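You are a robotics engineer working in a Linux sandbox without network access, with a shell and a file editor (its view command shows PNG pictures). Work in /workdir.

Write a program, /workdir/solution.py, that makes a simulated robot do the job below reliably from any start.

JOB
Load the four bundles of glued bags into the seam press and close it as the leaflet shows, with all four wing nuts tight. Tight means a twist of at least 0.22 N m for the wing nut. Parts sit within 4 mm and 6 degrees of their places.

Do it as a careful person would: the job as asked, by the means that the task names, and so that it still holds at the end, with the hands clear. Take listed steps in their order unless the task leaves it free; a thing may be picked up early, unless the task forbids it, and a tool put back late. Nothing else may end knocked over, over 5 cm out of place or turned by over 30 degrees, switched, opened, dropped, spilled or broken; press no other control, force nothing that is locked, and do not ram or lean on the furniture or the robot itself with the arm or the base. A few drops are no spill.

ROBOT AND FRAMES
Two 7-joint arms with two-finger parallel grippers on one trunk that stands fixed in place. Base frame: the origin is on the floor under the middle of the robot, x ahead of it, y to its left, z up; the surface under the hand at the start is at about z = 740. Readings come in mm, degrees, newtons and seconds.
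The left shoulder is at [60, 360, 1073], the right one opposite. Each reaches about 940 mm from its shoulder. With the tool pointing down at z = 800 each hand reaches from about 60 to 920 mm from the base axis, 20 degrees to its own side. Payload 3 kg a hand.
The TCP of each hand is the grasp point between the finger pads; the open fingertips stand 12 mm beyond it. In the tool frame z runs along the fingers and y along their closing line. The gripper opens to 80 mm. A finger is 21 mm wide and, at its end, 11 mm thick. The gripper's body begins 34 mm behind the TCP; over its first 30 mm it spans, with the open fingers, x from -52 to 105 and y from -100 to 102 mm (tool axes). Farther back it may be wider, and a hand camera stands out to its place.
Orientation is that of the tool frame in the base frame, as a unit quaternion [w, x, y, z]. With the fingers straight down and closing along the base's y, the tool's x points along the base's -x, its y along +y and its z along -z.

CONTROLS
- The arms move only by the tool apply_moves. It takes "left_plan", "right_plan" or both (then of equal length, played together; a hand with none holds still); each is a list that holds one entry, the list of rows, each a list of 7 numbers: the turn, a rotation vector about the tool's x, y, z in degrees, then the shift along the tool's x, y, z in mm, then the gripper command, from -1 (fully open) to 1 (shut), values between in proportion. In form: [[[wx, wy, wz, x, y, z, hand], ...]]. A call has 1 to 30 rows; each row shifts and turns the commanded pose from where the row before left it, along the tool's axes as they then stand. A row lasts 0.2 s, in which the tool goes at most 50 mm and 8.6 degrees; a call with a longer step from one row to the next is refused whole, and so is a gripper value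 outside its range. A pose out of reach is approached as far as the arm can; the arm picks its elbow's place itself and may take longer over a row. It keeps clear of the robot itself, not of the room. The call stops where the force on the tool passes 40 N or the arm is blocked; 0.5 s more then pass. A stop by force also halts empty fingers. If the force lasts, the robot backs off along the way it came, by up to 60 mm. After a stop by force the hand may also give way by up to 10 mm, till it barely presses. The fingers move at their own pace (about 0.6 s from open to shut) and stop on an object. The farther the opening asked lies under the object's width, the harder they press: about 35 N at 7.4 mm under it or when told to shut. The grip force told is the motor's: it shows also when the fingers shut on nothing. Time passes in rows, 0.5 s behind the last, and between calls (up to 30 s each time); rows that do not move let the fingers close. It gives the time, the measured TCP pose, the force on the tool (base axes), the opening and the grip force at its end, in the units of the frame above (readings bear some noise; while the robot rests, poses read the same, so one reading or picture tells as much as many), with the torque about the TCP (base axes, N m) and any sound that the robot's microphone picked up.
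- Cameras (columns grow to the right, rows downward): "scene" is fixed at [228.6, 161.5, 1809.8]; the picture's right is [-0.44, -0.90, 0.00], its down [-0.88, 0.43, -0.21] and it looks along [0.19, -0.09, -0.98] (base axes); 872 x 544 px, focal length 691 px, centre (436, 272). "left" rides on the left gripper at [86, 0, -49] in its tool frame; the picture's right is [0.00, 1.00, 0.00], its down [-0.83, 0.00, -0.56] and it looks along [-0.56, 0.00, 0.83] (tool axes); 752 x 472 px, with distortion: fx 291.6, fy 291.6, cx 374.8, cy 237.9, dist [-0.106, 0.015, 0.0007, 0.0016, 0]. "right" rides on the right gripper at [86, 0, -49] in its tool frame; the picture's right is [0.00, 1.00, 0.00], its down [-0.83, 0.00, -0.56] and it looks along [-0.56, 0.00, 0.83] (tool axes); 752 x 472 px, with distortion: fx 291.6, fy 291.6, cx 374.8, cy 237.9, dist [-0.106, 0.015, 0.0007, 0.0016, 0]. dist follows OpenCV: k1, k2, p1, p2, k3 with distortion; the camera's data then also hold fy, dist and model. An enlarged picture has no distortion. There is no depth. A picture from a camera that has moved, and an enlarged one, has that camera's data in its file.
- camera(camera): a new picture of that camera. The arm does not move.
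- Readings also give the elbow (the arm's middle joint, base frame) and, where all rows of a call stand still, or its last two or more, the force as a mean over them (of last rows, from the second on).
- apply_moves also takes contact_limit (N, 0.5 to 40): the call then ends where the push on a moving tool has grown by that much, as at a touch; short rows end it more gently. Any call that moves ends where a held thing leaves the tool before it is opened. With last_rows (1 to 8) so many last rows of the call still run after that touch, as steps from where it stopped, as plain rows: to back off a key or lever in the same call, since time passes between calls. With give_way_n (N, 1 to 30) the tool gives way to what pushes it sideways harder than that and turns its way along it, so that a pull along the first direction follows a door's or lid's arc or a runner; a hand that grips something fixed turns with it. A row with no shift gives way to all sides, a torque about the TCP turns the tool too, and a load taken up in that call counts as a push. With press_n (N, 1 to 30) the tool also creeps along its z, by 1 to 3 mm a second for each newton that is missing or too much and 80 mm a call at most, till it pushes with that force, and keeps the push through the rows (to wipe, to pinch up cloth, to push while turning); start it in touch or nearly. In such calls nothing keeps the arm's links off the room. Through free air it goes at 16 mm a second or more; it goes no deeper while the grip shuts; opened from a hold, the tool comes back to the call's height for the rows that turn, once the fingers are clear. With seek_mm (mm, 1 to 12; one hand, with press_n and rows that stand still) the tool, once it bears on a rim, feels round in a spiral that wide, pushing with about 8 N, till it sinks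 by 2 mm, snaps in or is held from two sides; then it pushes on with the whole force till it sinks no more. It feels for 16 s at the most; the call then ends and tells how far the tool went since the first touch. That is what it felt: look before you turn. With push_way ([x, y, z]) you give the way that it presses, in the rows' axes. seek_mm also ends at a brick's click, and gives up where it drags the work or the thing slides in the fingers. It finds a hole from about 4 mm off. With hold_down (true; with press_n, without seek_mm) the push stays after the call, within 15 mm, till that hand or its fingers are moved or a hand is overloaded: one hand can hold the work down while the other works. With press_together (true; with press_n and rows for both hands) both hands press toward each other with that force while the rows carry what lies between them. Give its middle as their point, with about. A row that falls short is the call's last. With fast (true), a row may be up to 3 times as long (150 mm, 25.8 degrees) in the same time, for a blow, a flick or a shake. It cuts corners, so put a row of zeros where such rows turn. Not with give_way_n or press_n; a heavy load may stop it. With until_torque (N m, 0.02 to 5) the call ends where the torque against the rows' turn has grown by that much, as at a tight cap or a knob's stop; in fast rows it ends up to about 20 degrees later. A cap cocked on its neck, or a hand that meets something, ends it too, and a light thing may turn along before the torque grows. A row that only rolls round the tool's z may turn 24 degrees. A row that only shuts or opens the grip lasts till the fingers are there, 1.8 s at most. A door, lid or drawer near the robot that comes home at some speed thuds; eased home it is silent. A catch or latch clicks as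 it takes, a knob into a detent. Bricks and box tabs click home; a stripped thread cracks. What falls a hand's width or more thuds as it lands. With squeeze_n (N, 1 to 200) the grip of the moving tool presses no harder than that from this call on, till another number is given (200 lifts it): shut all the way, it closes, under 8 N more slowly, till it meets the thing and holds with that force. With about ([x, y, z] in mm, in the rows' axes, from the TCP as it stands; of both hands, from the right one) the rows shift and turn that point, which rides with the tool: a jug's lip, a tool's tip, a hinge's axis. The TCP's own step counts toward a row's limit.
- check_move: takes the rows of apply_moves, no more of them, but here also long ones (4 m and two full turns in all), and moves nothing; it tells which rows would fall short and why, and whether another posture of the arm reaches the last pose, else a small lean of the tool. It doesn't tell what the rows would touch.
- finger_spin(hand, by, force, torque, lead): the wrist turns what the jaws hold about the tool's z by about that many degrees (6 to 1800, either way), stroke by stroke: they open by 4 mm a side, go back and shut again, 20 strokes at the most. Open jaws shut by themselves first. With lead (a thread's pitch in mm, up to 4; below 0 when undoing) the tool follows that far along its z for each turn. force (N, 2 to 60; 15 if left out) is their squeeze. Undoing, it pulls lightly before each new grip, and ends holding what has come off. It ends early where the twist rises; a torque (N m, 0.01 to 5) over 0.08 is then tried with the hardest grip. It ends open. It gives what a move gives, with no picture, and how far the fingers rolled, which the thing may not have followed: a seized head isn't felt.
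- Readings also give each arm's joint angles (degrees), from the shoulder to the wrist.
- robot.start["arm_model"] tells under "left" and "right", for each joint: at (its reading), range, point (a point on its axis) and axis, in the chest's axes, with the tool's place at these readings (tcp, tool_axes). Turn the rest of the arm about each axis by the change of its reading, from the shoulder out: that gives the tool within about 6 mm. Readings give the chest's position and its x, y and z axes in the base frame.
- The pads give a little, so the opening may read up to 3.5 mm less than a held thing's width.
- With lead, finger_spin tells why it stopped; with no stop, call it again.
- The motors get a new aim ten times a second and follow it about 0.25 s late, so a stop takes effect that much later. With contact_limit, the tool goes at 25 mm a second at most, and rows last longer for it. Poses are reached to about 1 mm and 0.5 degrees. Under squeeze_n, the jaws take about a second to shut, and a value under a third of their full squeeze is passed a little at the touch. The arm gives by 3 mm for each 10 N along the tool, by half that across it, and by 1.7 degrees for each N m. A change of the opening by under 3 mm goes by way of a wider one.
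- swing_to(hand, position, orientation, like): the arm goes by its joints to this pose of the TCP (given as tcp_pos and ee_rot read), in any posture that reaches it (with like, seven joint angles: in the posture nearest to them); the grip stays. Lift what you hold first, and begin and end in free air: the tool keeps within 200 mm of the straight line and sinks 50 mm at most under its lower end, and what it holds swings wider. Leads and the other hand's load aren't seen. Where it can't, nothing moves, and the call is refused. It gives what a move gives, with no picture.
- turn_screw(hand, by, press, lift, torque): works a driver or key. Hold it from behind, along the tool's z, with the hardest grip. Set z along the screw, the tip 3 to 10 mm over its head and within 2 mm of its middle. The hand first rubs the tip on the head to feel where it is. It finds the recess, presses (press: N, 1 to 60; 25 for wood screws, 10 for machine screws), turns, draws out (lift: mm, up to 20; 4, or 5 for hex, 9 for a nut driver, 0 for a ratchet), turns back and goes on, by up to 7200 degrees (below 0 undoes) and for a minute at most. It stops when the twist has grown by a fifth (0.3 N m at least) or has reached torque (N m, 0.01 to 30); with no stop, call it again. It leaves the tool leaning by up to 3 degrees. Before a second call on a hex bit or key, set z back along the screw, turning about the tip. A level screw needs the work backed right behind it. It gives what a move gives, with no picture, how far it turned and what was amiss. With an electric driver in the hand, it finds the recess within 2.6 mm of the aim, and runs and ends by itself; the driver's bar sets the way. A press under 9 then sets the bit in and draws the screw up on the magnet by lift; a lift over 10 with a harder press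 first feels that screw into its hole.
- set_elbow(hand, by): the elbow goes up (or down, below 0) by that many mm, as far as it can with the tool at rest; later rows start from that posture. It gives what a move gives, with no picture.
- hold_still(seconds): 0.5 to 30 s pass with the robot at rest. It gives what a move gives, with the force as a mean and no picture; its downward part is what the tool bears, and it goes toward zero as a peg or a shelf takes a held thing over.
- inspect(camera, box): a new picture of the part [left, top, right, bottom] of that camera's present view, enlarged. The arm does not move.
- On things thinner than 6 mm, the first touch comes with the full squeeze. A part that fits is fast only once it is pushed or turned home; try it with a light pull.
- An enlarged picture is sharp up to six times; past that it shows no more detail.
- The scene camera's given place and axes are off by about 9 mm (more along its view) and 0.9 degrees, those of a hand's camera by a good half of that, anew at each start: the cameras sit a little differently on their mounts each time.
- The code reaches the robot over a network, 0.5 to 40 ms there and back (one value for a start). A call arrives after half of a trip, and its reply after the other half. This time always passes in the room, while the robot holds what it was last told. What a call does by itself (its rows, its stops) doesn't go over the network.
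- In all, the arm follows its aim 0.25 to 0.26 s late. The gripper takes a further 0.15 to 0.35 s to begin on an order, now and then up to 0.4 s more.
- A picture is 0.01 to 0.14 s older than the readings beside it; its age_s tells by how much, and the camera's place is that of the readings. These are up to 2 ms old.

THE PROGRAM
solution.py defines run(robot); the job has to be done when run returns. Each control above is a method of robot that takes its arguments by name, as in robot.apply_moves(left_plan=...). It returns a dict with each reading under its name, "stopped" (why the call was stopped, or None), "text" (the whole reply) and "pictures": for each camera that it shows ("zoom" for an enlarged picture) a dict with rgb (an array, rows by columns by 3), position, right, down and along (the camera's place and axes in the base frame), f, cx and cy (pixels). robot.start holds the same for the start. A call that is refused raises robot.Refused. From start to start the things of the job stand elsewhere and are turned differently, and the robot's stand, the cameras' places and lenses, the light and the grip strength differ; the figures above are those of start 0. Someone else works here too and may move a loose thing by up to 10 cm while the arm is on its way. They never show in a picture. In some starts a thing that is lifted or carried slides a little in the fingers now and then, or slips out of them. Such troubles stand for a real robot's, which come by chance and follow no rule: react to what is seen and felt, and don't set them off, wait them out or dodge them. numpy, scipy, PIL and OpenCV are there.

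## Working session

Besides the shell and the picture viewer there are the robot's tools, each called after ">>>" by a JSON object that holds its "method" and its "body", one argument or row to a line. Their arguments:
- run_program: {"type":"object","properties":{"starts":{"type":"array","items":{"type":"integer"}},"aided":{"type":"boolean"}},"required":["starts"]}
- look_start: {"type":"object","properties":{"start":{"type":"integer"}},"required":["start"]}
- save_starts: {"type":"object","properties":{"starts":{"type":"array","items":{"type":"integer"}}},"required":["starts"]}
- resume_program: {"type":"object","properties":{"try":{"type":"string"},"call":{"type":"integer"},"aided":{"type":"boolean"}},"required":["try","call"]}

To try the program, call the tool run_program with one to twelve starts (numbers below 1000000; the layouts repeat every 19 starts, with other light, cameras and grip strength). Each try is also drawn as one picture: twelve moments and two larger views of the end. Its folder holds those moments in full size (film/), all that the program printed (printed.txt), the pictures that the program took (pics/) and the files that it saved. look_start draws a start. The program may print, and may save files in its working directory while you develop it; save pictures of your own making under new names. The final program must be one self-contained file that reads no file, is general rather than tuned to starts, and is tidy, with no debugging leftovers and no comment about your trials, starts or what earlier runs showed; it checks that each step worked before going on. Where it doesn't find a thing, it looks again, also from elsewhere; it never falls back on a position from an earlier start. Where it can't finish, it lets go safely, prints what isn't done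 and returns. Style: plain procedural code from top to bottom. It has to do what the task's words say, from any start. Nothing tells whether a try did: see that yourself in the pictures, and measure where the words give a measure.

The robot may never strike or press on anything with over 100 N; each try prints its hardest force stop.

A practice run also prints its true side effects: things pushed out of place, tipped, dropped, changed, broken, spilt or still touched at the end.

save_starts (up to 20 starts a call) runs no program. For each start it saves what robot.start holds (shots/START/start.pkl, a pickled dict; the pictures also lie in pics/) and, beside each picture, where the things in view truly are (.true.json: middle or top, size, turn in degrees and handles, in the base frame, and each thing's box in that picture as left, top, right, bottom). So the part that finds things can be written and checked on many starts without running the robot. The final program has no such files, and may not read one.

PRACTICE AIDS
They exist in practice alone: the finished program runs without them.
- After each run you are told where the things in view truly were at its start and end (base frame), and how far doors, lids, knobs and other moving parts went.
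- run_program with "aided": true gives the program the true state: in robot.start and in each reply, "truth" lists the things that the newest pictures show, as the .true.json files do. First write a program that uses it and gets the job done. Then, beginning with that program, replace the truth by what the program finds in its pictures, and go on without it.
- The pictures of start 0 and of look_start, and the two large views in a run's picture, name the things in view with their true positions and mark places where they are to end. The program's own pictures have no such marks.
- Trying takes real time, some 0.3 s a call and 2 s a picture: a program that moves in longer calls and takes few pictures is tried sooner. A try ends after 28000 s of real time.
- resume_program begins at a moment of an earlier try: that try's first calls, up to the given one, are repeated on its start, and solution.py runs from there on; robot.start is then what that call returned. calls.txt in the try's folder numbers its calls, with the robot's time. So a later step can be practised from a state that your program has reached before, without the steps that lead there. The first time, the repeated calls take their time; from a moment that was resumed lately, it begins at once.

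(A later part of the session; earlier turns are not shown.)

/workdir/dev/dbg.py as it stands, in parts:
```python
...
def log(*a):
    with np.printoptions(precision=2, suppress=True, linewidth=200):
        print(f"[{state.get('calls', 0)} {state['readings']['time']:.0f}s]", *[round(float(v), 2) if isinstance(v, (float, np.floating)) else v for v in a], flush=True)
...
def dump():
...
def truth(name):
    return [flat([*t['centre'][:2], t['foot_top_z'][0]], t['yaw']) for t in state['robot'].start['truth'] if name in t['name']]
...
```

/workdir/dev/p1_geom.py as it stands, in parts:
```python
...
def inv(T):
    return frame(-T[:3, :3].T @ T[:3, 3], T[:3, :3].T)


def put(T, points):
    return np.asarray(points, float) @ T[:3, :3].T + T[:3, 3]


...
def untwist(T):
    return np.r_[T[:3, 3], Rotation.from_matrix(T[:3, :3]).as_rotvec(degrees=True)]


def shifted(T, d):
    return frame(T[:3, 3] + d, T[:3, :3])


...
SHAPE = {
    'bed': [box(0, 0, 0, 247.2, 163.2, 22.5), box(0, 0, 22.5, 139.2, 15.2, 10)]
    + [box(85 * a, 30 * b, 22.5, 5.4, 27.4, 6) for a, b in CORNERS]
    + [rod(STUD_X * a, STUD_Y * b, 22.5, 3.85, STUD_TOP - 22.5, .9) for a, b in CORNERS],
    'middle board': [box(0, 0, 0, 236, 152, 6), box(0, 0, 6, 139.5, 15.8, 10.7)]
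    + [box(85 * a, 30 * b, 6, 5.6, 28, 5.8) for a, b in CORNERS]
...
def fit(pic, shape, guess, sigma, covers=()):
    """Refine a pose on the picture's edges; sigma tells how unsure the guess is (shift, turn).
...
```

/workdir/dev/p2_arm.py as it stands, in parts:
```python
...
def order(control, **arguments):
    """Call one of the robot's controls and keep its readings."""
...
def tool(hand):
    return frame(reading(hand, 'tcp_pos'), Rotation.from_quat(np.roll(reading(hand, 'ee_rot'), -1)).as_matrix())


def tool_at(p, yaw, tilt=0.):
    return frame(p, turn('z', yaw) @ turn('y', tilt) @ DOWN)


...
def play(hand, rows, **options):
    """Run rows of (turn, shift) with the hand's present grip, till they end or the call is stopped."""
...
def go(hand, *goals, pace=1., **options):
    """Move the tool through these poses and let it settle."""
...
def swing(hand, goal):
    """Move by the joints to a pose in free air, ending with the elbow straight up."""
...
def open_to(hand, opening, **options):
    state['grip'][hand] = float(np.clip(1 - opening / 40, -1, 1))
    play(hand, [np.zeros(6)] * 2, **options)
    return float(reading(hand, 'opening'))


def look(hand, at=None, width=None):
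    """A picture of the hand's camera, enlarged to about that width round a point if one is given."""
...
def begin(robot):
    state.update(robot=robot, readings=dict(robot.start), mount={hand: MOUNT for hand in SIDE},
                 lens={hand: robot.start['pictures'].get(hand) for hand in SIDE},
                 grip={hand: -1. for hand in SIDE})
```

```bash
cd /workdir; ls runs; ls runs/008_start0; cat runs/008_start0/printed.txt | head -150; ls start0 start0/pics; cat dev/kin.py; cat dev/an5.py
```

```text
002_start3
003_start0
004_start0
005_start0
006_start0
007_start0
008_start0
calls.txt
film
film.png
pics
pics.pkl
printed.txt
solution.py
state.pkl
[5 7s] cal left [399.99  68.77 741.87   0.18   0.22 -88.93] 0.98 [  0.8   9.6  30.4 112.5  10.4  85.   28.4]
[8 11s] cal left [397.28  69.38 741.72   0.04   0.08 -88.87] 0.87 [ 41.  -26.8   2.7 152.7   1.7  54.   22.3]
[11 15s] cal left [394.81  72.98 741.38   0.07   0.04 -88.8 ] 0.95 [ 33.3 -23.   -0.4 149.5  -0.2  53.6 -51.9]
[14 18s] cal left [397.67  77.68 741.23   0.03  -0.14 -88.75] 0.96 [  33.3   -9.8   -1.2  136.7   -0.4   52.9 -117.6]
[17 22s] cal left [394.78  71.9  741.97   0.27   0.08 -88.83] 0.96 [ 50.9   3.3  -3.7 117.9 -11.1  81.4 -24. ]
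[17 22s] mount [  5.97  -0.97   1.74  -0.08  -0.25   0.25 399.45  73.22 739.82 -89.16] rms 0.55
[22 30s] cal right [403.08  76.15 746.53  -0.14  -0.31 -88.55] 0.98 [21.9 24.9 22.8 91.8 11.2 87.2 42. ]
[25 33s] cal right [398.65  75.46 747.58  -0.14  -0.5  -88.84] 0.98 [ 52.   -6.1   4.  132.5   0.8  53.8  35.5]
[28 36s] cal right [399.17  73.36 747.38   0.56  -0.47 -88.76] 0.98 [ 50.   -6.2  -2.6 132.7   0.   53.3 -37.4]
[31 40s] cal right [399.6   71.99 748.59   0.57   0.23 -88.86] 0.98 [  47.8    5.6   -2.9  118.3    0.1   56.1 -105.2]
[34 44s] cal right [399.36  77.16 747.12   0.4   -0.28 -88.69] 0.97 [ 60.   23.7  -4.6  89.   -6.2  90.8 -18.6]
[34 44s] mount [ -4.05  -2.99   6.33   0.11   0.3    0.51 400.03  73.82 740.41 -89.08] rms 0.67
[40 53s] pick bundle [-1.01  0.86 -0.62 -0.01  0.03 -0.57] 1.0
[43 58s] touch False [ 1.29  3.73 -0.5 ]
[44 60s] opening 54.3 [ 0.    0.2  -0.4  -0.04 -0.01  0.  ] 34.8
[45 63s] lifted 54.3 [-0.7   0.   -0.7  -0.02  0.02  0.04]
[46 63s] in hand bundle [ 0.93 -1.71  0.53 -0.05  0.06 -0.51] 0.93 [-2.64 -0.04 22.58]
[49 71s]     * apply_moves ['stopped in row 11 (left hand): touch']
[49 71s] touch True [-0.45 -3.16  9.28] [-0.8   1.1  -0.5   0.01 -0.02 -0.01]
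[58 84s] pick bundle [ 0.84 -0.07 -0.18  0.    0.05 -0.03] 0.99
[61 90s] touch False [ 1.27  0.04 -1.1 ]
[62 92s] opening 54.2 [-1.    0.1   0.   -0.02 -0.03  0.03] 35.1
[63 94s] lifted 54.2 [ 0.2   1.4  -0.8   0.02 -0.01 -0.03]
[64 94s] in hand bundle [-0.05  1.31 -0.63 -0.   -0.05 -0.31] 0.96 [-0.05 -0.14 22.7 ]
[67 103s]     * apply_moves ['stopped in row 16 (right hand): touch']
[67 103s] touch True [ 0.36 -2.14  2.29] [-0.4   0.   -0.1   0.    0.01 -0.01]
[74 113s] pick middle board [-0.87 -0.87 -0.76 -0.   -0.04 -0.15] 0.98
[77 119s] touch False [-3.15 -0.62 -1.6 ]
[78 120s] opening 15.7 [ 0.2  -0.7  -0.7   0.01 -0.06 -0.02] 35.1
[79 123s] lifted 15.7 [-0.4  -0.4  -1.4   0.02  0.    0.  ]
[80 123s] in hand middle board [-0.12  2.98  0.94  0.17  0.08 -0.45] 0.88 [-0.59 -0.18 17.72]
[83 128s] in hand middle board [ 0.1   0.08  0.05  0.01 -0.12 -0.  ] 0.97 [-0.69 -0.1  17.67]
[86 132s] observer [ 0.47 -1.08  0.57  0.06  0.01  0.01] 0.85 [  1.48  -0.17 116.72   1.01  -0.16 179.93] 0.61
[87 136s] touch False [ -2.23  -1.53 -12.63] [-0.9  -0.5  -1.7   0.02  0.01 -0.02]
[89 143s]     * apply_moves ['stopped in row 29 (right hand): touch']
[89 143s] touch True [ -0.63  -1.83 -64.33] [-0.2  -0.8   0.3  -0.03  0.05 -0.02]
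[98 155s] pick bundle [ 0.93  0.35 -0.2  -0.    0.01  0.  ] 0.88
[101 160s] touch False [ 2.25  0.63 -1.6 ]
[102 162s] opening 54.3 [ 1.7  -0.1   0.2  -0.09  0.    0.04] 35.1
[103 165s] lifted 54.3 [ 0.8   0.1  -1.1   0.01 -0.02  0.03]
[104 165s] in hand bundle [-0.16  2.29 -0.96  0.02 -0.09 -0.04] 0.91 [ 0.44 -0.01 22.55]
[107 172s]     * apply_moves ['stopped in row 8 (right hand): touch']
[107 172s] touch True [-1.73  3.59  6.79] [ 0.2   0.2   0.1  -0.04 -0.04 -0.02]
[114 181s] pick bundle [ 0.25 -0.15 -0.18 -0.    0.03  0.14] 0.98
[117 186s] touch False [ 1.15  2.35 -0.9 ]
[118 188s] opening 54.0 [-0.4   0.5  -0.3  -0.03  0.01  0.04] 34.6
[119 191s] lifted 54.0 [-0.3   0.4  -0.5   0.01 -0.05  0.03]
[120 191s] in hand bundle [-0.63  1.14 -0.18  0.15 -0.12 -0.03] 0.97 [ 1.72  0.08 22.46]
[123 199s]     * apply_moves ['stopped in row 11 (right hand): touch']
[123 199s] touch True [-1.14 -0.24  5.69] [-0.4   1.8   1.7  -0.19 -0.04  0.02]
[132 211s] pick top board [ 0.03 -0.89  1.01  0.04  0.07 -0.13] 0.89
[135 218s] touch False [-1.32 -1.49 -1.1 ]
[136 219s] opening 15.8 [-1.2  -1.2   2.4   0.27 -0.05  0.15] 34.4
[137 221s] lifted 15.8 [ 1.    0.3  -2.5  -0.04 -0.02  0.02]
[138 221s] in hand top board [ 0.04 -1.06  0.89 -0.27 -0.13 -0.57] 0.92 [ 1.69  0.09 22.99]
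[141 227s] in hand top board [ 0.95  0.04 -0.09  0.02  0.07  0.05] 0.94 [ 0.74  0.13 23.08]
[144 230s] observer [0.68 0.4  0.61 0.06 0.   0.05] 0.47 [  1.57   1.27 116.58  -0.06  -0.24   0.24] 0.65
[145 235s] touch False [ 0.45  0.96 -9.51] [-0.1   0.1  -2.9  -0.01 -0.03 -0.01]
[147 238s]     * apply_moves ['stopped in row 15 (left hand): touch']
[147 238s] touch True [  0.95   0.26 -35.01] [ 0.   -0.8  -2.2  -0.05  0.01  0.01]
[156 248s] pick clamp bar [ 0.69  0.05 -0.2   0.    0.   -0.19] 0.99
[158 251s]     * apply_moves ['stopped in row 6 (left hand): the force on the tool passed its limit at 45 N (the readings are from after the stop); the commanded pose is now the measured one']
[159 252s]     * apply_moves ['stopped in row 2 (left hand): touch']
[159 252s] touch True [ 2.95 -1.31 43.6 ]
[160 253s] opening 0.0 [-0.4  -0.6   1.4   0.    0.07  0.  ] 27.2
real 174.72350215911865
Traceback (most recent call last):
  File "solution.py", line 599, in run
    main(robot)
    ~~~~^^^^^^^
  File "solution.py", line 587, in main
    bar('left', truth('clamp')[0], bedL, -1)
    ~~~^^^^^^^^^^^^^^^^^^^^^^^^^^^^^^^^^^^^^
  File "solution.py", line 545, in bar
    held = pick(h, 'clamp bar', W, yaw, 2.5, 31, 160)
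  File "solution.py", line 496, in pick
    assert o > 5
           ^^^^^
AssertionError
start0:
pics

start0/pics:
000_left.json
000_left.png
000_right.json
000_right.png
000_scene.json
000_scene.png
import numpy as np,re,ast
from scipy.spatial.transform import Rotation
from scipy.optimize import least_squares
from p1_geom import *
AM=ast.literal_eval(open('/workdir/runs/004_start0/printed.txt').readline())
DOWN=np.diag([-1.,1,-1])
def fk(h,q):
    m=AM[h];T=frame((0,0,1073));pts=[]
    for a,p,x,v in zip(m['at'],m['point'],m['axis'],q):
        pts.append(put(T,p))
        R=Rotation.from_rotvec(np.array(x)*(v-a),degrees=True).as_matrix()
        T=T@frame(p-R@np.array(p),R)
    return T@frame(m['tcp'],np.array(m['tool_axes']).T),np.array(pts)
def ik(h,G,q0,fix):
    def f(q):
        e=untwist(inv(G)@fk(h,q)[0]); return np.r_[e[:3],e[3:]*3,(q[fix]-q0[fix])]
    s=least_squares(f,q0); return s.x,np.abs(s.fun).max()
if __name__=='__main__':
    np.set_printoptions(suppress=True,precision=0,linewidth=200)
    for x,y in((349,367),(300,285)):
      for z in (760,866):
        G=frame((x,y,z),turn('z',-90)@DOWN)
        print(x,y,z)
        for sg in (1,-1):
          q=np.array([0,-20,0,170,0,30,-90.])
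          for d in range(0,131,15):
            q[6]=-90-np.degrees(np.arctan2(y-360,x-60))+sg*d
            q,e=ik('left',G,q,6); print('  ',sg*d,q,round(e,1),'elbow',fk('left',q)[1][3],'wrist',fk('left',q)[1][4])
import json,pickle,numpy as np,cv2
from p1_geom import *
def things(i):
    T={}
    for c in ['scene','left','right']:
        for t in json.load(open(f'/workdir/shots/{i}/pics/000_{c}.true.json'))['things']: T[(t['name'],tuple(t['centre']))]=t
    return list(T.values())
if __name__=='__main__':
  for i in range(19):
    for t in things(i):
        x,y=t['centre'][:2];L,R=np.hypot(x-60,y-360),np.hypot(x-60,y+360)
        if not(310<L<770 or 310<R<770) or ('bundle' in t['name'] and R<310): print(i,t['name'],x,y,round(L),round(R))
  ims=[]
  X,Y=np.meshgrid(np.arange(1150,100,-3.),np.arange(800,-800,-3.),indexing='ij')
  P=np.c_[X.ravel(),Y.ravel(),740+0*X.ravel()]
  for i in range(19):
    s=pickle.load(open(f'/workdir/shots/{i}/start.pkl','rb'))
    out=np.zeros(X.shape+(3,),np.uint8)
    for c in ('scene','right','left'):
        p=s['pictures'][c];C=frame(p['position'],np.array([p['right'],p['down'],p['along']]).T)
        Q=put(inv(C),P);uv=pixels(p,Q).reshape(X.shape+(2,))
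        ok=(uv>0).all(2)&(uv<np.array(p['rgb'].shape[1::-1])).all(2)&(Q[:,2].reshape(X.shape)>50)
        if c=='left': ok&=Y>300
        if c=='right': ok&=(Y<100)&(X>650)
        out[ok]=sample(p['rgb'],uv)[ok]
    for y in range(-600,800,200): cv2.line(out,((800-y)//3,0),((800-y)//3,400),(255,0,0) if y else (0,0,255),1)
    for x in range(200,1200,200): cv2.line(out,(0,(1150-x)//3),(600,(1150-x)//3),(255,0,0),1)
    cv2.putText(out,str(i),(5,20),0,.7,(255,0,255),2)
    ims.append(out[:,:,::-1].copy())
  from show import sheet
  sheet(ims,4,scale=.85)
```

View /workdir/start0/pics/000_scene.png

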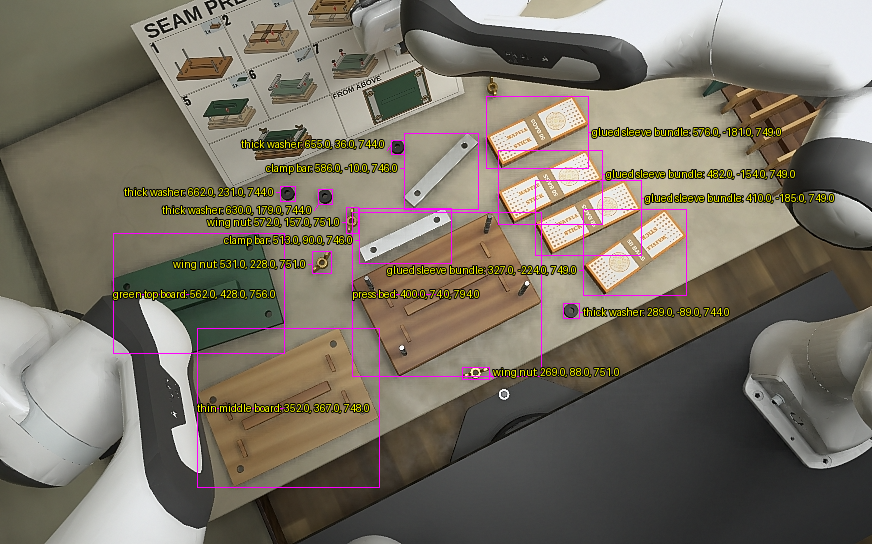

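```bash
cd /workdir/dev; python show.py 8 80-160 n; ls ../runs/008_start0/film; ls ../runs/00[2-7]*/pics | head -120; ls /workdir/pics
```

```text
[5, 8, 11, 14, 17, 22, 25, 28, 31, 34, 40, 46, 58, 64, 74, 80, 83, 86, 88, 90, 98, 104, 114, 120, 132, 138, 141, 144, 146, 148, 156]
00_0s.png
01_17s.png
02_35s.png
03_56s.png
04_75s.png
05_94s.png
06_113s.png
07_136s.png
08_160s.png
09_191s.png
10_226s.png
11_253s.png
../runs/002_start3/pics:
000_left.json
000_left.png
000_right.json
000_right.png
000_scene.json
000_scene.png

../runs/003_start0/pics:
000_left.json
000_left.png
000_right.json
000_right.png
000_scene.json
000_scene.png
004_left.json
004_left.png
005_zoom.json
005_zoom.png
006_zoom.json
006_zoom.png
007_zoom.json
007_zoom.png
008_zoom.json
008_zoom.png
010_left.json
010_left.png
011_zoom.json
011_zoom.png

../runs/004_start0/pics:
000_left.json
000_left.png
000_right.json
000_right.png
000_scene.json
000_scene.png
005_zoom.json
005_zoom.png
008_zoom.json
008_zoom.png
012_zoom.json
012_zoom.png
015_zoom.json
015_zoom.png
019_zoom.json
019_zoom.png
022_zoom.json
022_zoom.png
026_zoom.json
026_zoom.png
029_zoom.json
029_zoom.png
033_zoom.json
033_zoom.png
037_zoom.json
037_zoom.png
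040_zoom.json
040_zoom.png
044_zoom.json
044_zoom.png
047_zoom.json
047_zoom.png
051_zoom.json
051_zoom.png
054_zoom.json
054_zoom.png
058_zoom.json
058_zoom.png
062_zoom.json
062_zoom.png
065_zoom.json
065_zoom.png
069_zoom.json
069_zoom.png
073_zoom.json
073_zoom.png
076_zoom.json
076_zoom.png
080_zoom.json
080_zoom.png
083_zoom.json
083_zoom.png
087_zoom.json
087_zoom.png
090_zoom.json
090_zoom.png
094_zoom.json
094_zoom.png

../runs/005_start0/pics:
000_left.json
000_left.png
000_right.json
000_right.png
000_scene.json
000_scene.png
005_zoom.json
005_zoom.png
008_zoom.json
008_zoom.png
011_zoom.json
011_zoom.png
015_zoom.json
015_zoom.png
018_zoom.json
018_zoom.png
021_zoom.json
021_zoom.png
025_zoom.json
025_zoom.png
028_zoom.json
028_zoom.png
031_zoom.json
031_zoom.png
035_zoom.json
035_zoom.png
038_zoom.json
038_zoom.png
041_left.json
a.png
b.png
leaf.png
ov0.png
ov12.png
ov18.png
ov6.png
```

View /workdir/pics/a.png

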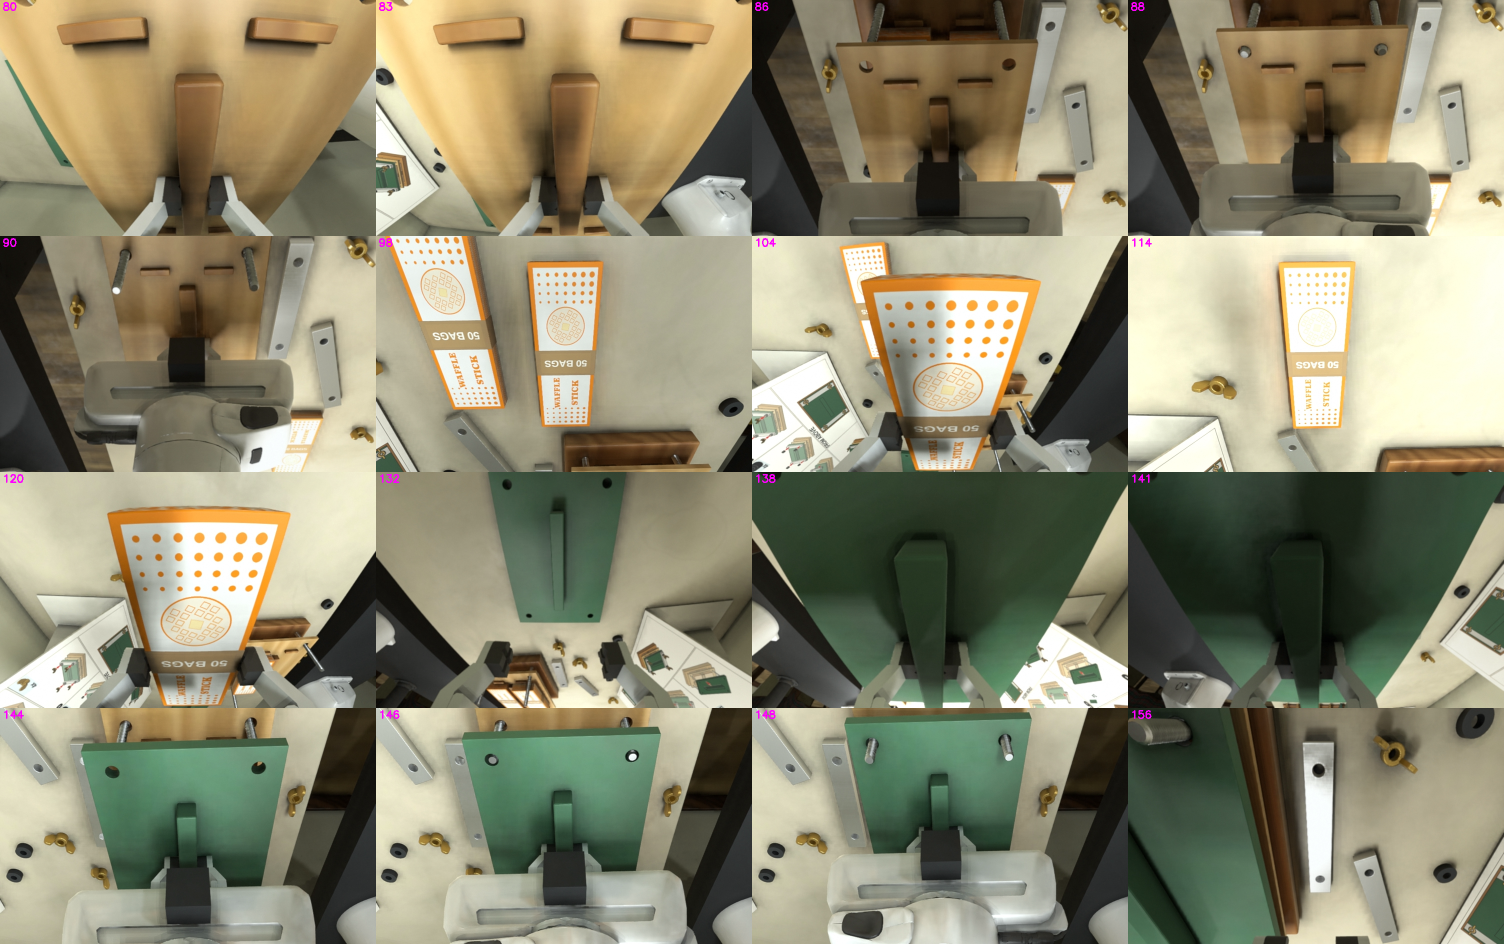

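View /workdir/pics/leaf.png

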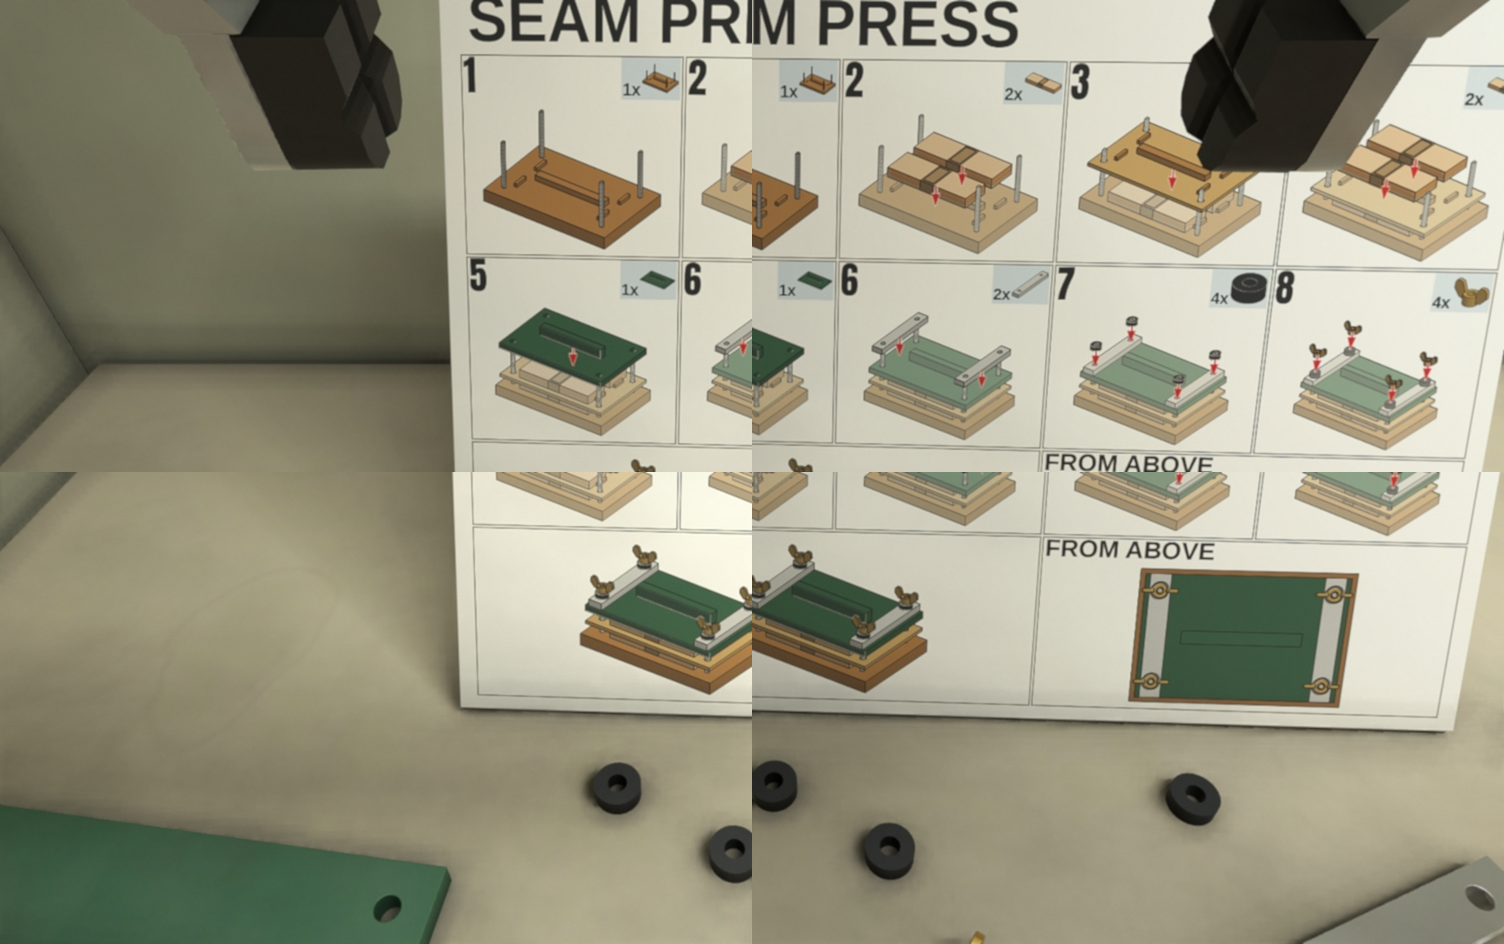

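```bash
cd /workdir; cat runs/008_start0/calls.txt | sed -n 36,70p; cat start0/pics/000_scene.json | head -60; cat shots/0/pics/000_scene.true.json | head -c 3000
```

```text
36 47.6 s hold_still
37 50.0 s swing_to
38 51.0 s hold_still
39 52.7 s apply_moves
40 52.7 s inspect
41 54.1 s apply_moves
42 56.0 s apply_moves
43 58.5 s apply_moves
44 60.3 s apply_moves
45 62.8 s apply_moves
46 62.8 s camera
47 65.8 s apply_moves
48 68.3 s apply_moves
49 71.0 s apply_moves
50 72.3 s apply_moves
51 74.6 s apply_moves
52 75.7 s apply_moves
53 78.3 s swing_to
54 79.3 s hold_still
55 81.4 s swing_to
56 82.4 s hold_still
57 84.1 s apply_moves
58 84.1 s inspect
59 85.7 s apply_moves
60 87.6 s apply_moves
61 90.1 s apply_moves
62 91.9 s apply_moves
63 94.4 s apply_moves
64 94.4 s camera
65 97.0 s apply_moves
66 99.5 s apply_moves
67 103.1 s apply_moves
68 104.2 s apply_moves
69 106.5 s apply_moves
70 107.6 s apply_moves
{"position": [228.6, 161.5, 1809.8], "right": [-0.4386, -0.8987, 0.0], "down": [-0.8788, 0.4289, -0.2094], "along": [0.1882, -0.0918, -0.9778], "f": 691.3, "cx": 436.0, "cy": 272.0, "age_s": 0.058}{"time_s": 0.0, "things": [{"name": "press bed", "centre": [400.0, 74.0, 794.0], "size": [248.0, 164.0, 109.0], "yaw": -89.0, "tilt": 0, "foot_top_z": [740.0, 849.0], "box": [352, 212, 541, 376]}, {"name": "glued sleeve bundle", "centre": [327.0, -224.0, 749.0], "size": [160.0, 55.0, 18.0], "yaw": 99.0, "tilt": 0, "foot_top_z": [740.0, 758.0], "box": [583, 209, 686, 295]}, {"name": "glued sleeve bundle", "centre": [410.0, -185.0, 749.0], "size": [160.0, 55.0, 18.0], "yaw": -90.0, "tilt": 0, "foot_top_z": [740.0, 758.0], "box": [535, 180, 641, 255]}, {"name": "thin middle board", "centre": [352.0, 367.0, 748.0], "size": [236.0, 152.0, 17.0], "yaw": -91.0, "tilt": 0, "foot_top_z":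 [740.0, 757.0], "box": [197, 328, 379, 487]}, {"name": "glued sleeve bundle", "centre": [482.0, -154.0, 749.0], "size": [160.0, 55.0, 18.0], "yaw": -90.0, "tilt": 0, "foot_top_z": [740.0, 758.0], "box": [498, 150, 602, 224]}, {"name": "glued sleeve bundle", "centre": [576.0, -181.0, 749.0], "size": [160.0, 55.0, 18.0], "yaw": -90.0, "tilt": 0, "foot_top_z": [740.0, 758.0], "box": [486, 96, 588, 168]}, {"name": "green top board", "centre": [562.0, 428.0, 756.0], "size": [236.0, 152.0, 32.0], "yaw": -98.0, "tilt": 0, "foot_top_z": [740.0, 772.0], "box": [113, 233, 284, 353]}, {"name": "clamp bar", "centre": [513.0, 90.0, 746.0], "size": [24.0, 152.0, 12.0], "yaw": 0.0, "tilt": 0, "foot_top_z": [740.0, 752.0], "box": [359, 208, 451, 263]}, {"name": "clamp bar", "centre": [586.0, -10.0, 746.0], "size": [24.0, 152.0, 12.0], "yaw": 21.0, "tilt": 0, "foot_top_z": [740.0, 752.0], "box": [404, 133, 478, 209]}, {"name": "thick washer", "centre": [655.0, 36.0, 744.0], "size": [22.0, 22.0, 9.0], "yaw": -62.0, "tilt": 0, "foot_top_z": [740.0, 749.0], "box": [391, 140, 404, 154]}, {"name": "thick washer", "centre": [630.0, 179.0, 744.0], "size": [22.0, 22.0, 9.0], "yaw": -171.0, "tilt": 0, "foot_top_z": [740.0, 749.0], "box": [318, 189, 332, 204]}, {"name": "thick washer", "centre": [289.0, -89.0, 744.0], "size": [22.0, 22.0, 9.0], "yaw": -67.0, "tilt": 0, "foot_top_z": [740.0, 749.0], "box": [563, 303, 579, 318]}, {"name": "thick washer", "centre": [662.0, 231.0, 744.0], "size": [22.0, 22.0, 9.0], "yaw": 87.0, "tilt": 0, "foot_top_z": [740.0, 749.0], "box": [280, 186, 295, 201]}, {"name": "wing nut", "centre": [531.0, 228.0, 751.0], "size": [42.0, 17.0, 23.0], "yaw": 117.0, "tilt": 0, "foot_top_z": [740.0, 763.0], "box": [312, 251, 331, 273]}, {"name": "wing nut", "centre": [572.0,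 157.0, 751.0], "size": [42.0, 17.0, 23.0], "yaw": 147.0, "tilt": 0, "foot_top_z": [740.0, 763.0], "box": [346, 207, 358, 233]}, {"name": "wing nut", "centre": [269.0, 88.0, 751.0], "size": [42.0, 17.0, 23.0], "yaw": 80.0, "tilt": 0, "foot_top_z": [740.0, 763.0], "box": [462, 367, 489, 379]}]}
```

```bash
cd /workdir; cat dev/e2.py; cat runs/007_start0/printed.txt | head -80
```

```text
def tell(h, r, G):
    log(G[:3, 3], 'err', untwist(inv(G) @ tool(h)), reading(h, 'joint angles'), reading(h, 'elbow'), extra(r))
def main(robot):
    h = 'left'
    go('right', tool_at([380, -440, 1030], 45))
    for x, y in ((349, 367), (300, 285), (342, 435)):
        for P in ([(430, y, 950), (x, y, 950), (x, y, 890), (x, y, 830), (x, y, 790), (x, y, 830), (x + 60, y, 900)],
                  [(430, y, 950), (400, y, 810), (x + 20, y, 795), (x, y, 790), (x + 20, y, 800), (x + 70, y, 830), (430, y, 950)]):
            for p in P:
                G = tool_at(p, -90)
                tell(h, go(h, G), G)
            print()
            r = order('swing_to', hand=h, position=[430., float(y), 950.], orientation=[float(v) for v in np.roll(Rotation.from_matrix(G[:3, :3]).as_quat(), 1)], like=[0, -15, 0, 150, 0, 45, -90])
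            tell(h, r, tool_at((430, y, 950), -90))
    r = robot.check_move(left_plan=[[[0, 0, 0, -150, -130, 160, -1]]])
    print(r['text'])
def run(robot):
    begin(robot)
    try:
        main(robot)
    finally:
        dump()
[2 8s] [430. 367. 950.] err [ 1.4  -2.    0.   -0.08 -0.08 -0.16] [  2.8 -19.9  -4.5 159.9  -2.3  40.  -89.6] [  29.6  369.7 1399. ] []
[3 10s] [349. 367. 950.] err [-1.    2.    1.6  -0.08 -0.08 -0.16] [  2.  -36.9  -4.3 172.8  -3.6  44.1 -88.8] [ -66.5  370.1 1375.8] []
[4 12s] [349. 367. 890.] err [ 0.   -1.7  -1.7   0.08  0.08  0.49] [ 32.5 -31.6 -46.1 173.8 -39.8  36.4 -65.4] [  -4.8  473.3 1373.2] []
[5 13s] [349. 367. 830.] err [-0.8   1.1  -3.3   0.24  0.08 -0.16] [ 42.4 -10.2 -54.6 173.5 -34.1  15.1 -68.4] [  98.7  415.1 1391.3] []
[6 14s] [349. 367. 790.] err [ -0.5   -0.2  -22.1    0.24   0.08  -0.16] [ 62.6  -3.2 -71.4 173.8 -23.4   8.  -75.3] [ 130.   388.4 1388.9] ["left hand out of reach, approached as far as the arm can: row 1 (row 1: the arm would meet the robot's body; short by 25.0 mm and 0.0 degrees)"]
[7 16s] [349. 367. 830.] err [ 3.    1.7  -2.   -0.24 -0.08 -0.16] [ 51.1 -12.2 -66.6 172.8 -43.2  16.3 -62.9] [  97.2  433.1 1389.9] []
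[8 17s] [409. 367. 900.] err [-0.7  -2.    2.   -0.16 -0.16  0.32] [ 50.4 -24.7 -59.7 163.3 -37.7  35.8 -65.1] [  56.8  477.9 1377.6] []

[9 19s] [430. 367. 950.] err [ 1.    0.3   0.6   0.08 -0.08  0.  ] [  7.7 -19.7  -9.5 159.5  -4.8  40.  -87.5] [  31.3  375.3 1397.6] []
[10 20s] [430. 367. 950.] err [-0.6  -1.2  -0.3  -0.08 -0.08  0.  ] [  7.8 -19.9  -9.4 159.6  -4.8  40.1 -87.4] [  33.7  378.  1402.1] []
[11 23s] [400. 367. 810.] err [-0.2   1.3  -2.5  -0.16  0.32  0.  ] [ 10.    4.1 -10.2 166.    2.4   9.9 -92.5] [ 163.6  358.4 1381.4] []
[12 24s] [369. 367. 795.] err [-0.7   0.8   2.4   0.08 -0.08 -0.16] [  6.8   6.3  -4.9 170.2  10.5   3.7 -98.5] [ 177.2  353.4 1377.9] []
[13 25s] [349. 367. 790.] err [-2.3   0.2  -1.6   0.08 -0.08 -0.08] [  4.5   5.3  -2.1 173.2  12.4   1.6 -99.9] [ 172.6  352.2 1378.7] []
[14 26s] [369. 367. 800.] err [ 1.6  -0.6   0.3   0.16 -0.16 -0.08] [  7.9   4.3  -7.1 170.8   8.    5.  -97.2] [ 166.1  357.5 1380.3] []
[15 28s] [419. 367. 830.] err [ 1.3  -1.7   0.   -0.    0.32  0.32] [  9.6   1.6 -10.7 163.6  -0.1  14.6 -91.4] [ 150.   363.2 1388.1] []
[16 30s] [430. 367. 950.] err [ 0.3   2.2   1.   -0.08 -0.08  0.  ] [  8.2 -19.5 -10.3 159.3  -5.2  39.9 -87.4] [  34.1  377.7 1399.1] []

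[17 30s] [430. 367. 950.] err [ 0.7  -0.6   0.5  -0.08 -0.08  0.  ] [  6.  -19.6  -7.7 159.5  -3.9  40.  -88.2] [  32.3  373.4 1398.3] []
[18 32s] [430. 285. 950.] err [-0.7  -0.6  -0.4  -0.08 -0.08  0.  ] [ 12.2 -18.3  -0.6 158.3  -0.2  40.  -78.2] [  39.9  363.8 1400.4] []
[19 39s]   call 19 apply_moves stopped in row 5 (left hand): the arm was blocked (forearm on something outside); the commanded pose is now the measured one ['the left forearm leant on something, up to 198 N', 'hardest press of base, trunk or arm so far: 192 N', 'stops so far: 1', 'stopped in row 5 (left hand): the arm was blocked (forearm on something outside); the commanded pose is now the measured one']
[19 39s] [300. 285. 950.] err [ 6.9  24.7  11.2   0.16  1.62  0.32] [ 46.4 -46.3 -40.2 173.6 -38.   52.6 -48.4] [ -28.6  530.5 1336.5] ['the left forearm leant on something, up to 198 N', 'hardest press of base, trunk or arm so far: 192 N', 'stops so far: 1', 'stopped in row 5 (left hand): the arm was blocked (forearm on something outside); the commanded pose is now the measured one']
[20 42s]   call 20 apply_moves stopped in row 2 (left hand): the arm was blocked (forearm on something outside); the commanded pose is now the measured one ["left hand out of reach, approached as far as the arm can: row 2 (row 2: the arm would meet the robot's body; short by 9.0 mm and 0.0 degrees)", 'the left forearm leant on something, up to 75 N', 'hardest press of base, trunk or arm so far: 192 N', 'stops so far: 2', 'stopped in row 2 (left hand): the arm was blocked (forearm on something outside); the commanded pose is now the measured one']
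[20 42s] [300. 285. 890.] err [  5.6   24.7  -48.     0.24   1.7    0.16] [ 46.7 -46.3 -40.9 173.7 -38.8  52.6 -47.9] [ -25.4  530.5 1337.9] ["left hand out of reach, approached as far as the arm can: row 2 (row 2: the arm would meet the robot's body; short by 9.0 mm and 0.0 degrees)", 'the left forearm leant on something, up to 75 N', 'hardest press of base, trunk or arm so far: 192 N', 'stops so far: 2', 'stopped in row 2 (left hand): the arm was blocked (forearm on something outside); the commanded pose is now the measured one']
[21 43s]   call 21 apply_moves stopped in row 2 (left hand): the arm was blocked (forearm on something outside); the commanded pose is now the measured one ["left hand out of reach, approached as far as the arm can: row 2 (row 2: the arm would meet the robot's body; short by 16.0 mm and 0.0 degrees)", 'the left forearm leant on something, up to 57 N', 'hardest press of base, trunk or arm so far: 192 N', 'stops so far: 3', 'stopped in row 2 (left hand): the arm was blocked (forearm on something outside); the commanded pose is now the measured one']
[21 43s] [300. 285. 830.] err [   7.4    26.3  -109.2     0.41    1.86    0.  ] [ 46.9 -46.3 -41.1 173.5 -39.   52.8 -47.6] [ -26.9  534.8 1337.7] ["left hand out of reach, approached as far as the arm can: row 2 (row 2: the arm would meet the robot's body; short by 16.0 mm and 0.0 degrees)", 'the left forearm leant on something, up to 57 N', 'hardest press of base, trunk or arm so far: 192 N', 'stops so far: 3', 'stopped in row 2 (left hand): the arm was blocked (forearm on something outside); the commanded pose is now the measured one']
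[22 44s]   call 22 apply_moves stopped in row 2 (left hand): the arm was blocked (forearm on something outside); the commanded pose is now the measured one ["left hand out of reach, approached as far as the arm can: row 2 (row 2: the arm would meet the robot's body; short by 21.0 mm and 0.0 degrees)", 'the left forearm leant on something, up to 65 N', 'hardest press of base, trunk or arm so far: 192 N', 'stops so far: 4', 'stopped in row 2 (left hand): the arm was blocked (forearm on something outside); the commanded pose is now the measured one']
[22 44s] [300. 285. 790.] err [   7.9    23.7  -143.2     0.73    2.19   -0.16] [ 48.9 -47.  -44.3 173.7 -42.   53.6 -45.8] [ -22.4  541.8 1332.3] ["left hand out of reach, approached as far as the arm can: row 2 (row 2: the arm would meet the robot's body; short by 21.0 mm and 0.0 degrees)", 'the left forearm leant on something, up to 65 N', 'hardest press of base, trunk or arm so far: 192 N', 'stops so far: 4', 'stopped in row 2 (left hand): the arm was blocked (forearm on something outside); the commanded pose is now the measured one']
[23 46s]   call 23 apply_moves stopped in row 1 (left hand): the arm was blocked (forearm on something outside); the commanded pose is now the measured one ['the left forearm leant on something, up to 49 N', 'hardest press of base, trunk or arm so far: 192 N', 'stops so far: 5', 'stopped in row 1 (left hand): the arm was blocked (forearm on something outside); the commanded pose is now the measured one']
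[23 46s] [300. 285. 830.] err [   8.4    23.1  -101.5     0.73    2.19   -0.16] [ 48.8 -47.  -44.3 173.9 -42.1  53.5 -45.8] [ -27.3  544.5 1331.4] ['the left forearm leant on something, up to 49 N', 'hardest press of base, trunk or arm so far: 192 N', 'stops so far: 5', 'stopped in row 1 (left hand): the arm was blocked (forearm on something outside); the commanded pose is now the measured one']
[24 46s]   call 24 apply_moves stopped in row 2 (left hand): the arm was blocked (forearm on something outside); the commanded pose is now the measured one ['the left forearm leant on something, up to 45 N', 'hardest press of base, trunk or arm so far: 192 N', 'stops so far: 6', 'stopped in row 2 (left hand): the arm was blocked (forearm on something outside); the commanded pose is now the measured one']
[24 46s] [360. 285. 900.] err [  8.7  -36.7  -31.1    0.73   2.19  -0.16] [ 48.8 -46.8 -44.4 173.8 -42.1  53.3 -45.7] [ -22.4  537.5 1330.7] ['the left forearm leant on something, up to 45 N', 'hardest press of base, trunk or arm so far: 192 N', 'stops so far: 6', 'stopped in row 2 (left hand): the arm was blocked (forearm on something outside); the commanded pose is now the measured one']

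[25 48s] [430. 285. 950.] err [ 0.2  -0.9  -0.5   0.08 -0.08  0.  ] [  7.3 -18.1   4.4 158.1   2.2  40.  -80.2] [  37.8  357.5 1398.2] ['the left forearm leant on something, up to 30 N', 'hardest press of base, trunk or arm so far: 192 N', 'stops so far: 6']
[26 50s] [430. 285. 950.] err [ 0.1   0.6   1.4  -0.08 -0.08  0.  ] [  7.3 -18.    4.3 158.2   2.2  39.8 -80.1] [  37.8  357.5 1398.2] ['hardest press of base, trunk or arm so far: 192 N', 'stops so far: 6']
[27 52s] [400. 285. 810.] err [-2.    2.1   0.9  -0.08 -0.08  0.  ] [  7.3   5.5   4.4 164.2  -2.   10.4 -76.2] [ 169.5  339.2 1378.1] ['hardest press of base, trunk or arm so far: 192 N', 'stops so far: 6']
[28 56s] [320. 285. 795.] err [ 2.1  -0.5  -3.6  -0.08 -0.08  0.  ] [ 110.3   18.6  -72.5  169.8   76.5   18.3 -126.9] [  92.9  216.1 1365.9] ['hardest press of base, trunk or arm so far: 192 N', 'stops so far: 6']
[29 57s] [300. 285. 790.] err [ 2.   -1.6  -1.    0.41  0.24  0.  ] [ 108.4   18.1  -66.2  171.    83.5   16.6 -130. ] [  91.5  213.5 1361.6] ['hardest press of base, trunk or arm so far: 192 N', 'stops so far: 6']
[30 58s] [320. 285. 800.] err [-0.7   1.5   2.5  -0.16 -0.   -0.08] [ 108.8   18.1  -70.5  169.4   76.    17.3 -126.1] [  92.8  219.  1368.2] ['hardest press of base, trunk or arm so far: 192 N', 'stops so far: 6']
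[31 60s] [370. 285. 830.] err [-1.4  -1.8   0.   -0.16 -0.   -0.08] [ 118.5   22.4  -88.3  165.7   60.4   25.8 -117.4] [  75.6  211.9 1365.1] ['hardest press of base, trunk or arm so far: 192 N', 'stops so far: 6']
[32 62s] [430. 285. 950.] err [-1.8  -1.4  -1.3  -0.16 -0.   -0.08] [ 129.8   39.5 -114.2  155.1   46.    53.6 -111.8] [   5.9  177.8 1336.2] ['hardest press of base, trunk or arm so far: 192 N', 'stops so far: 6']

[33 66s] [430. 285. 950.] err [ 1.2  -0.2   0.1  -0.08  0.08  0.24] [  5.8 -18.3   6.1 158.3   2.9  39.8 -80.8] [  37.6  353.4 1399.1] ['hardest press of base, trunk or arm so far: 192 N', 'stops so far: 6']
[34 68s] [430. 435. 950.] err [ 0.9  -0.9  -0.3  -0.16 -0.   -0.16] [ -4.1 -18.4  -7.8 158.3  -3.8  39.9 -98.5] [  36.2  371.7 1399.8] ['hardest press of base, trunk or arm so far: 192 N', 'stops so far: 6']
[35 70s] [342. 435. 950.] err [-1.1   1.3  -1.2   0.32 -0.32 -0.32] [ -7.6 -36.8  -8.9 172.3  -7.4  44.8 -99.3] [ -62.7  354.  1375.9] ['hardest press of base, trunk or arm so far: 192 N', 'stops so far: 6']
[36 72s] [342. 435. 890.] err [ 0.7  -0.4   1.5   0.08  0.24  0.32] [ 14.8 -27.7 -40.3 173.6 -34.1  32.9 -82.8] [ -13.1  433.7 1380.7] ['hardest press of base, trunk or arm so far: 192 N', 'stops so far: 6']
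[37 73s] [342. 435. 830.] err [-0.6   0.5  -0.7  -0.08  0.08 -0.16] [ 26.8  -9.  -51.7 173.8 -31.1  13.5 -84.1] [  88.3  415.2 1392. ] ['hardest press of base, trunk or arm so far: 192 N', 'stops so far: 6']
[38 75s] [342. 435. 790.] err [  0.6   -0.1  -20.2    0.24  -0.08  -0.16] [ 57.7  -1.8 -77.3 173.7 -14.2   7.  -95.3] [ 130.4  393.4 1390.4] ['left hand out of reach, approached as far as the arm can: row 1 (row 1: joint 4 at its end (1 is at the shoulder); short by 20.0 mm and 0.0 degrees)', 'hardest press of base, trunk or arm so far: 192 N', 'stops so far: 6']
[39 76s] [342. 435. 830.] err [-1.   -1.4   0.   -0.16  0.16  0.16] [ 36.8 -11.3 -64.6 173.  -41.8  15.6 -76.8] [  82.1  436.7 1391.8] ['hardest press of base, trunk or arm so far: 192 N', 'stops so far: 6']
[40 78s] [402. 435. 900.] err [ 0.5   0.8  -2.6  -0.16  0.16  0.16] [ 38.3 -24.8 -58.3 162.9 -37.1  36.5 -76.5] [  32.3  475.9 1379.3] ['hardest press of base, trunk or arm so far: 192 N', 'stops so far: 6']

[41 80s] [430. 435. 950.] err [ 1.8   0.5  -2.    0.08  0.08 -0.16] [ -4.5 -18.2  -7.5 158.2  -3.9  40.  -98.4] [  38.4  370.1 1396.1] ['hardest press of base, trunk or arm so far: 192 N', 'stops so far: 6']
[42 81s] [430. 435. 950.] err [-1.5   0.    2.8  -0.08  0.24 -0.16] [ -4.3 -18.1  -7.5 158.4  -3.9  39.6 -98.3] [  40.1  370.3 1399.3] ['hardest press of base, trunk or arm so far: 192 N', 'stops so far: 6']
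[43 83s] [400. 435. 810.] err [-0.7  -1.7  -0.9   0.   -0.16  0.24] [  -3.1    5.    -8.2  164.7    4.7   10.4 -106.2] [ 172.5  380.4 1379.3] ['hardest press of base, trunk or arm so far: 192 N', 'stops so far: 6']
[44 84s] [362. 435. 795.] err [-1.9  -0.9   0.4   0.   -0.16  0.24] [  -6.     5.9   -5.2  170.     9.4    4.2 -110.7] [ 172.   377.1 1375.9] ['hardest press of base, trunk or arm so far: 192 N', 'stops so far: 6']
[45 86s] [342. 435. 790.] err [ 0.4   1.8  -0.3   0.08 -0.24 -0.32] [  -9.4    5.8   -1.8  172.8   12.1    1.5 -113. ] [ 173.   380.7 1376.3] ['hardest press of base, trunk or arm so far: 192 N', 'stops so far: 6']
[46 87s] [362. 435. 800.] err [-0.8   0.   -0.3  -0.16  0.32  0.32] [  -3.2    4.4   -8.9  170.6    5.4    4.8 -107.7] [ 164.6  376.1 1383.1] ['hardest press of base, trunk or arm so far: 192 N', 'stops so far: 6']
[47 88s] [412. 435. 830.] err [ 0.4  -0.4   1.1   0.   -0.16 -0.16] [  -1.4    2.   -10.3  162.9    1.7   15.2 -103.1] [ 151.   376.1 1387.3] ['hardest press of base, trunk or arm so far: 192 N', 'stops so far: 6']
[48 90s] [430. 435. 950.] err [ 3.9   1.2   0.1   0.   -0.16 -0.32] [ -2.5 -17.9 -10.  157.8  -4.6  39.9 -98.2] [  41.2  372.9 1398.1] ['hardest press of base, trunk or arm so far: 192 N', 'stops so far: 6']

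[49 91s] [430. 435. 950.] err [ 1.2  -0.4  -0.4   0.   -0.16 -0.16] [ -4.4 -18.3  -7.5 158.2  -3.6  40.1 -98.6] [  38.4  368.9 1400.5] ['hardest press of base, trunk or arm so far: 192 N', 'stops so far: 6']
every row is in reach
real 50.697465658187866
```

```bash
cd /workdir/dev; cat > e4.py <<'EOF'
def main(robot):
    h = 'left'
    bed = truth('bed')[0]
    swing('right', tool_at([560, -340, 1230], 45))
    G = tool_at(put(bed, [20, 0, 135]), -90)
    swing(h, shifted(G, [0, 0, 60]))
    go(h, G)
    s = dict(B=None, C=None, cmd=np.zeros(3))
    def obs(tag, d=(0, 0, 0)):
        pic = look(h)
        if s['B'] is None:
            s['B'], q = fit(pic, SHAPE['bed'], bed, [7, 7, 5, .7, .7, 1.5])
        B, q = fit(pic, SHAPE['bed'], s['B'], [2, 2, 2, .3, .3, .3])
        B, q = fit(pic, SHAPE['bed'], B, [2, 2, 2, .3, .3, .3])
        T = s['B'] @ inv(B) @ pic['tool']
        if s['C'] is None: s['C'] = T; s['R'] = tool(h)
        s['cmd'] = s['cmd'] + d
        e = untwist(inv(s['C']) @ T); r = untwist(inv(s['R']) @ tool(h))
        log(f'{tag:8s}', 'true-cmd', e[:3] - s['cmd'], e[3:], 'read-true', r[:3] - e[:3], 'avg-true', untwist(inv(T) @ pic['tool'])[:3], q)
    Z = np.zeros(6)
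    obs('start')
    for i in range(3): order('hold_still', seconds=.5); obs('hold')
    for i in range(4): play(h, [Z] * 2); obs('zero')
    for i in range(6):
        d = np.array([.3, 0, 0]); play(h, [np.r_[0, 0, 0, d], Z, Z]); obs('0.3', d)
    for i in range(6):
        d = np.array([0, 1., 0]) * (-1) ** i; play(h, [np.r_[0, 0, 0, d], Z, Z]); obs('1y', d)
    for i in range(6):
        d = np.array([0, 0, 4.]) * (-1) ** i; play(h, [np.r_[0, 0, 0, d], Z, Z]); obs('4z', d)
    for i in range(6):
        d = np.array([0, 0, 1.]) * (-1) ** i; play(h, [np.r_[0, 0, 0, d]] * 6, contact_limit=4); obs('6z cl', 6 * d)
    for i in range(6):
        d = np.array([0, 0, 1.]) * (-1) ** i; play(h, [np.r_[0, 0, 0, d]] * 6, give_way_n=3); obs('6z gw', 6 * d)
    for i in range(4):
        d = np.array([0, 0, -30.]); play(h, [np.r_[0, 0, 0, d], np.r_[0, 0, 0, -d], Z, Z]); obs('updown')
    for i in range(4):
        play(h, [np.r_[0, 0, 5, 0, 0, 0], np.r_[0, 0, -5, 0, 0, 0], Z, Z]); obs('roll')
    for i in range(3):
        go('right', shifted(tool('right'), [0, 0, -10])); obs('other')
    for i in range(3):
        open_to(h, 70 + 10 * (i % 2)); obs('grip')
def run(robot):
    begin(robot)
    try:
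        main(robot)
    finally:
        dump()
EOF
cat p1_geom.py dbg.py p2_arm.py e4.py > ../solution.py
```

```text
(no output)
```

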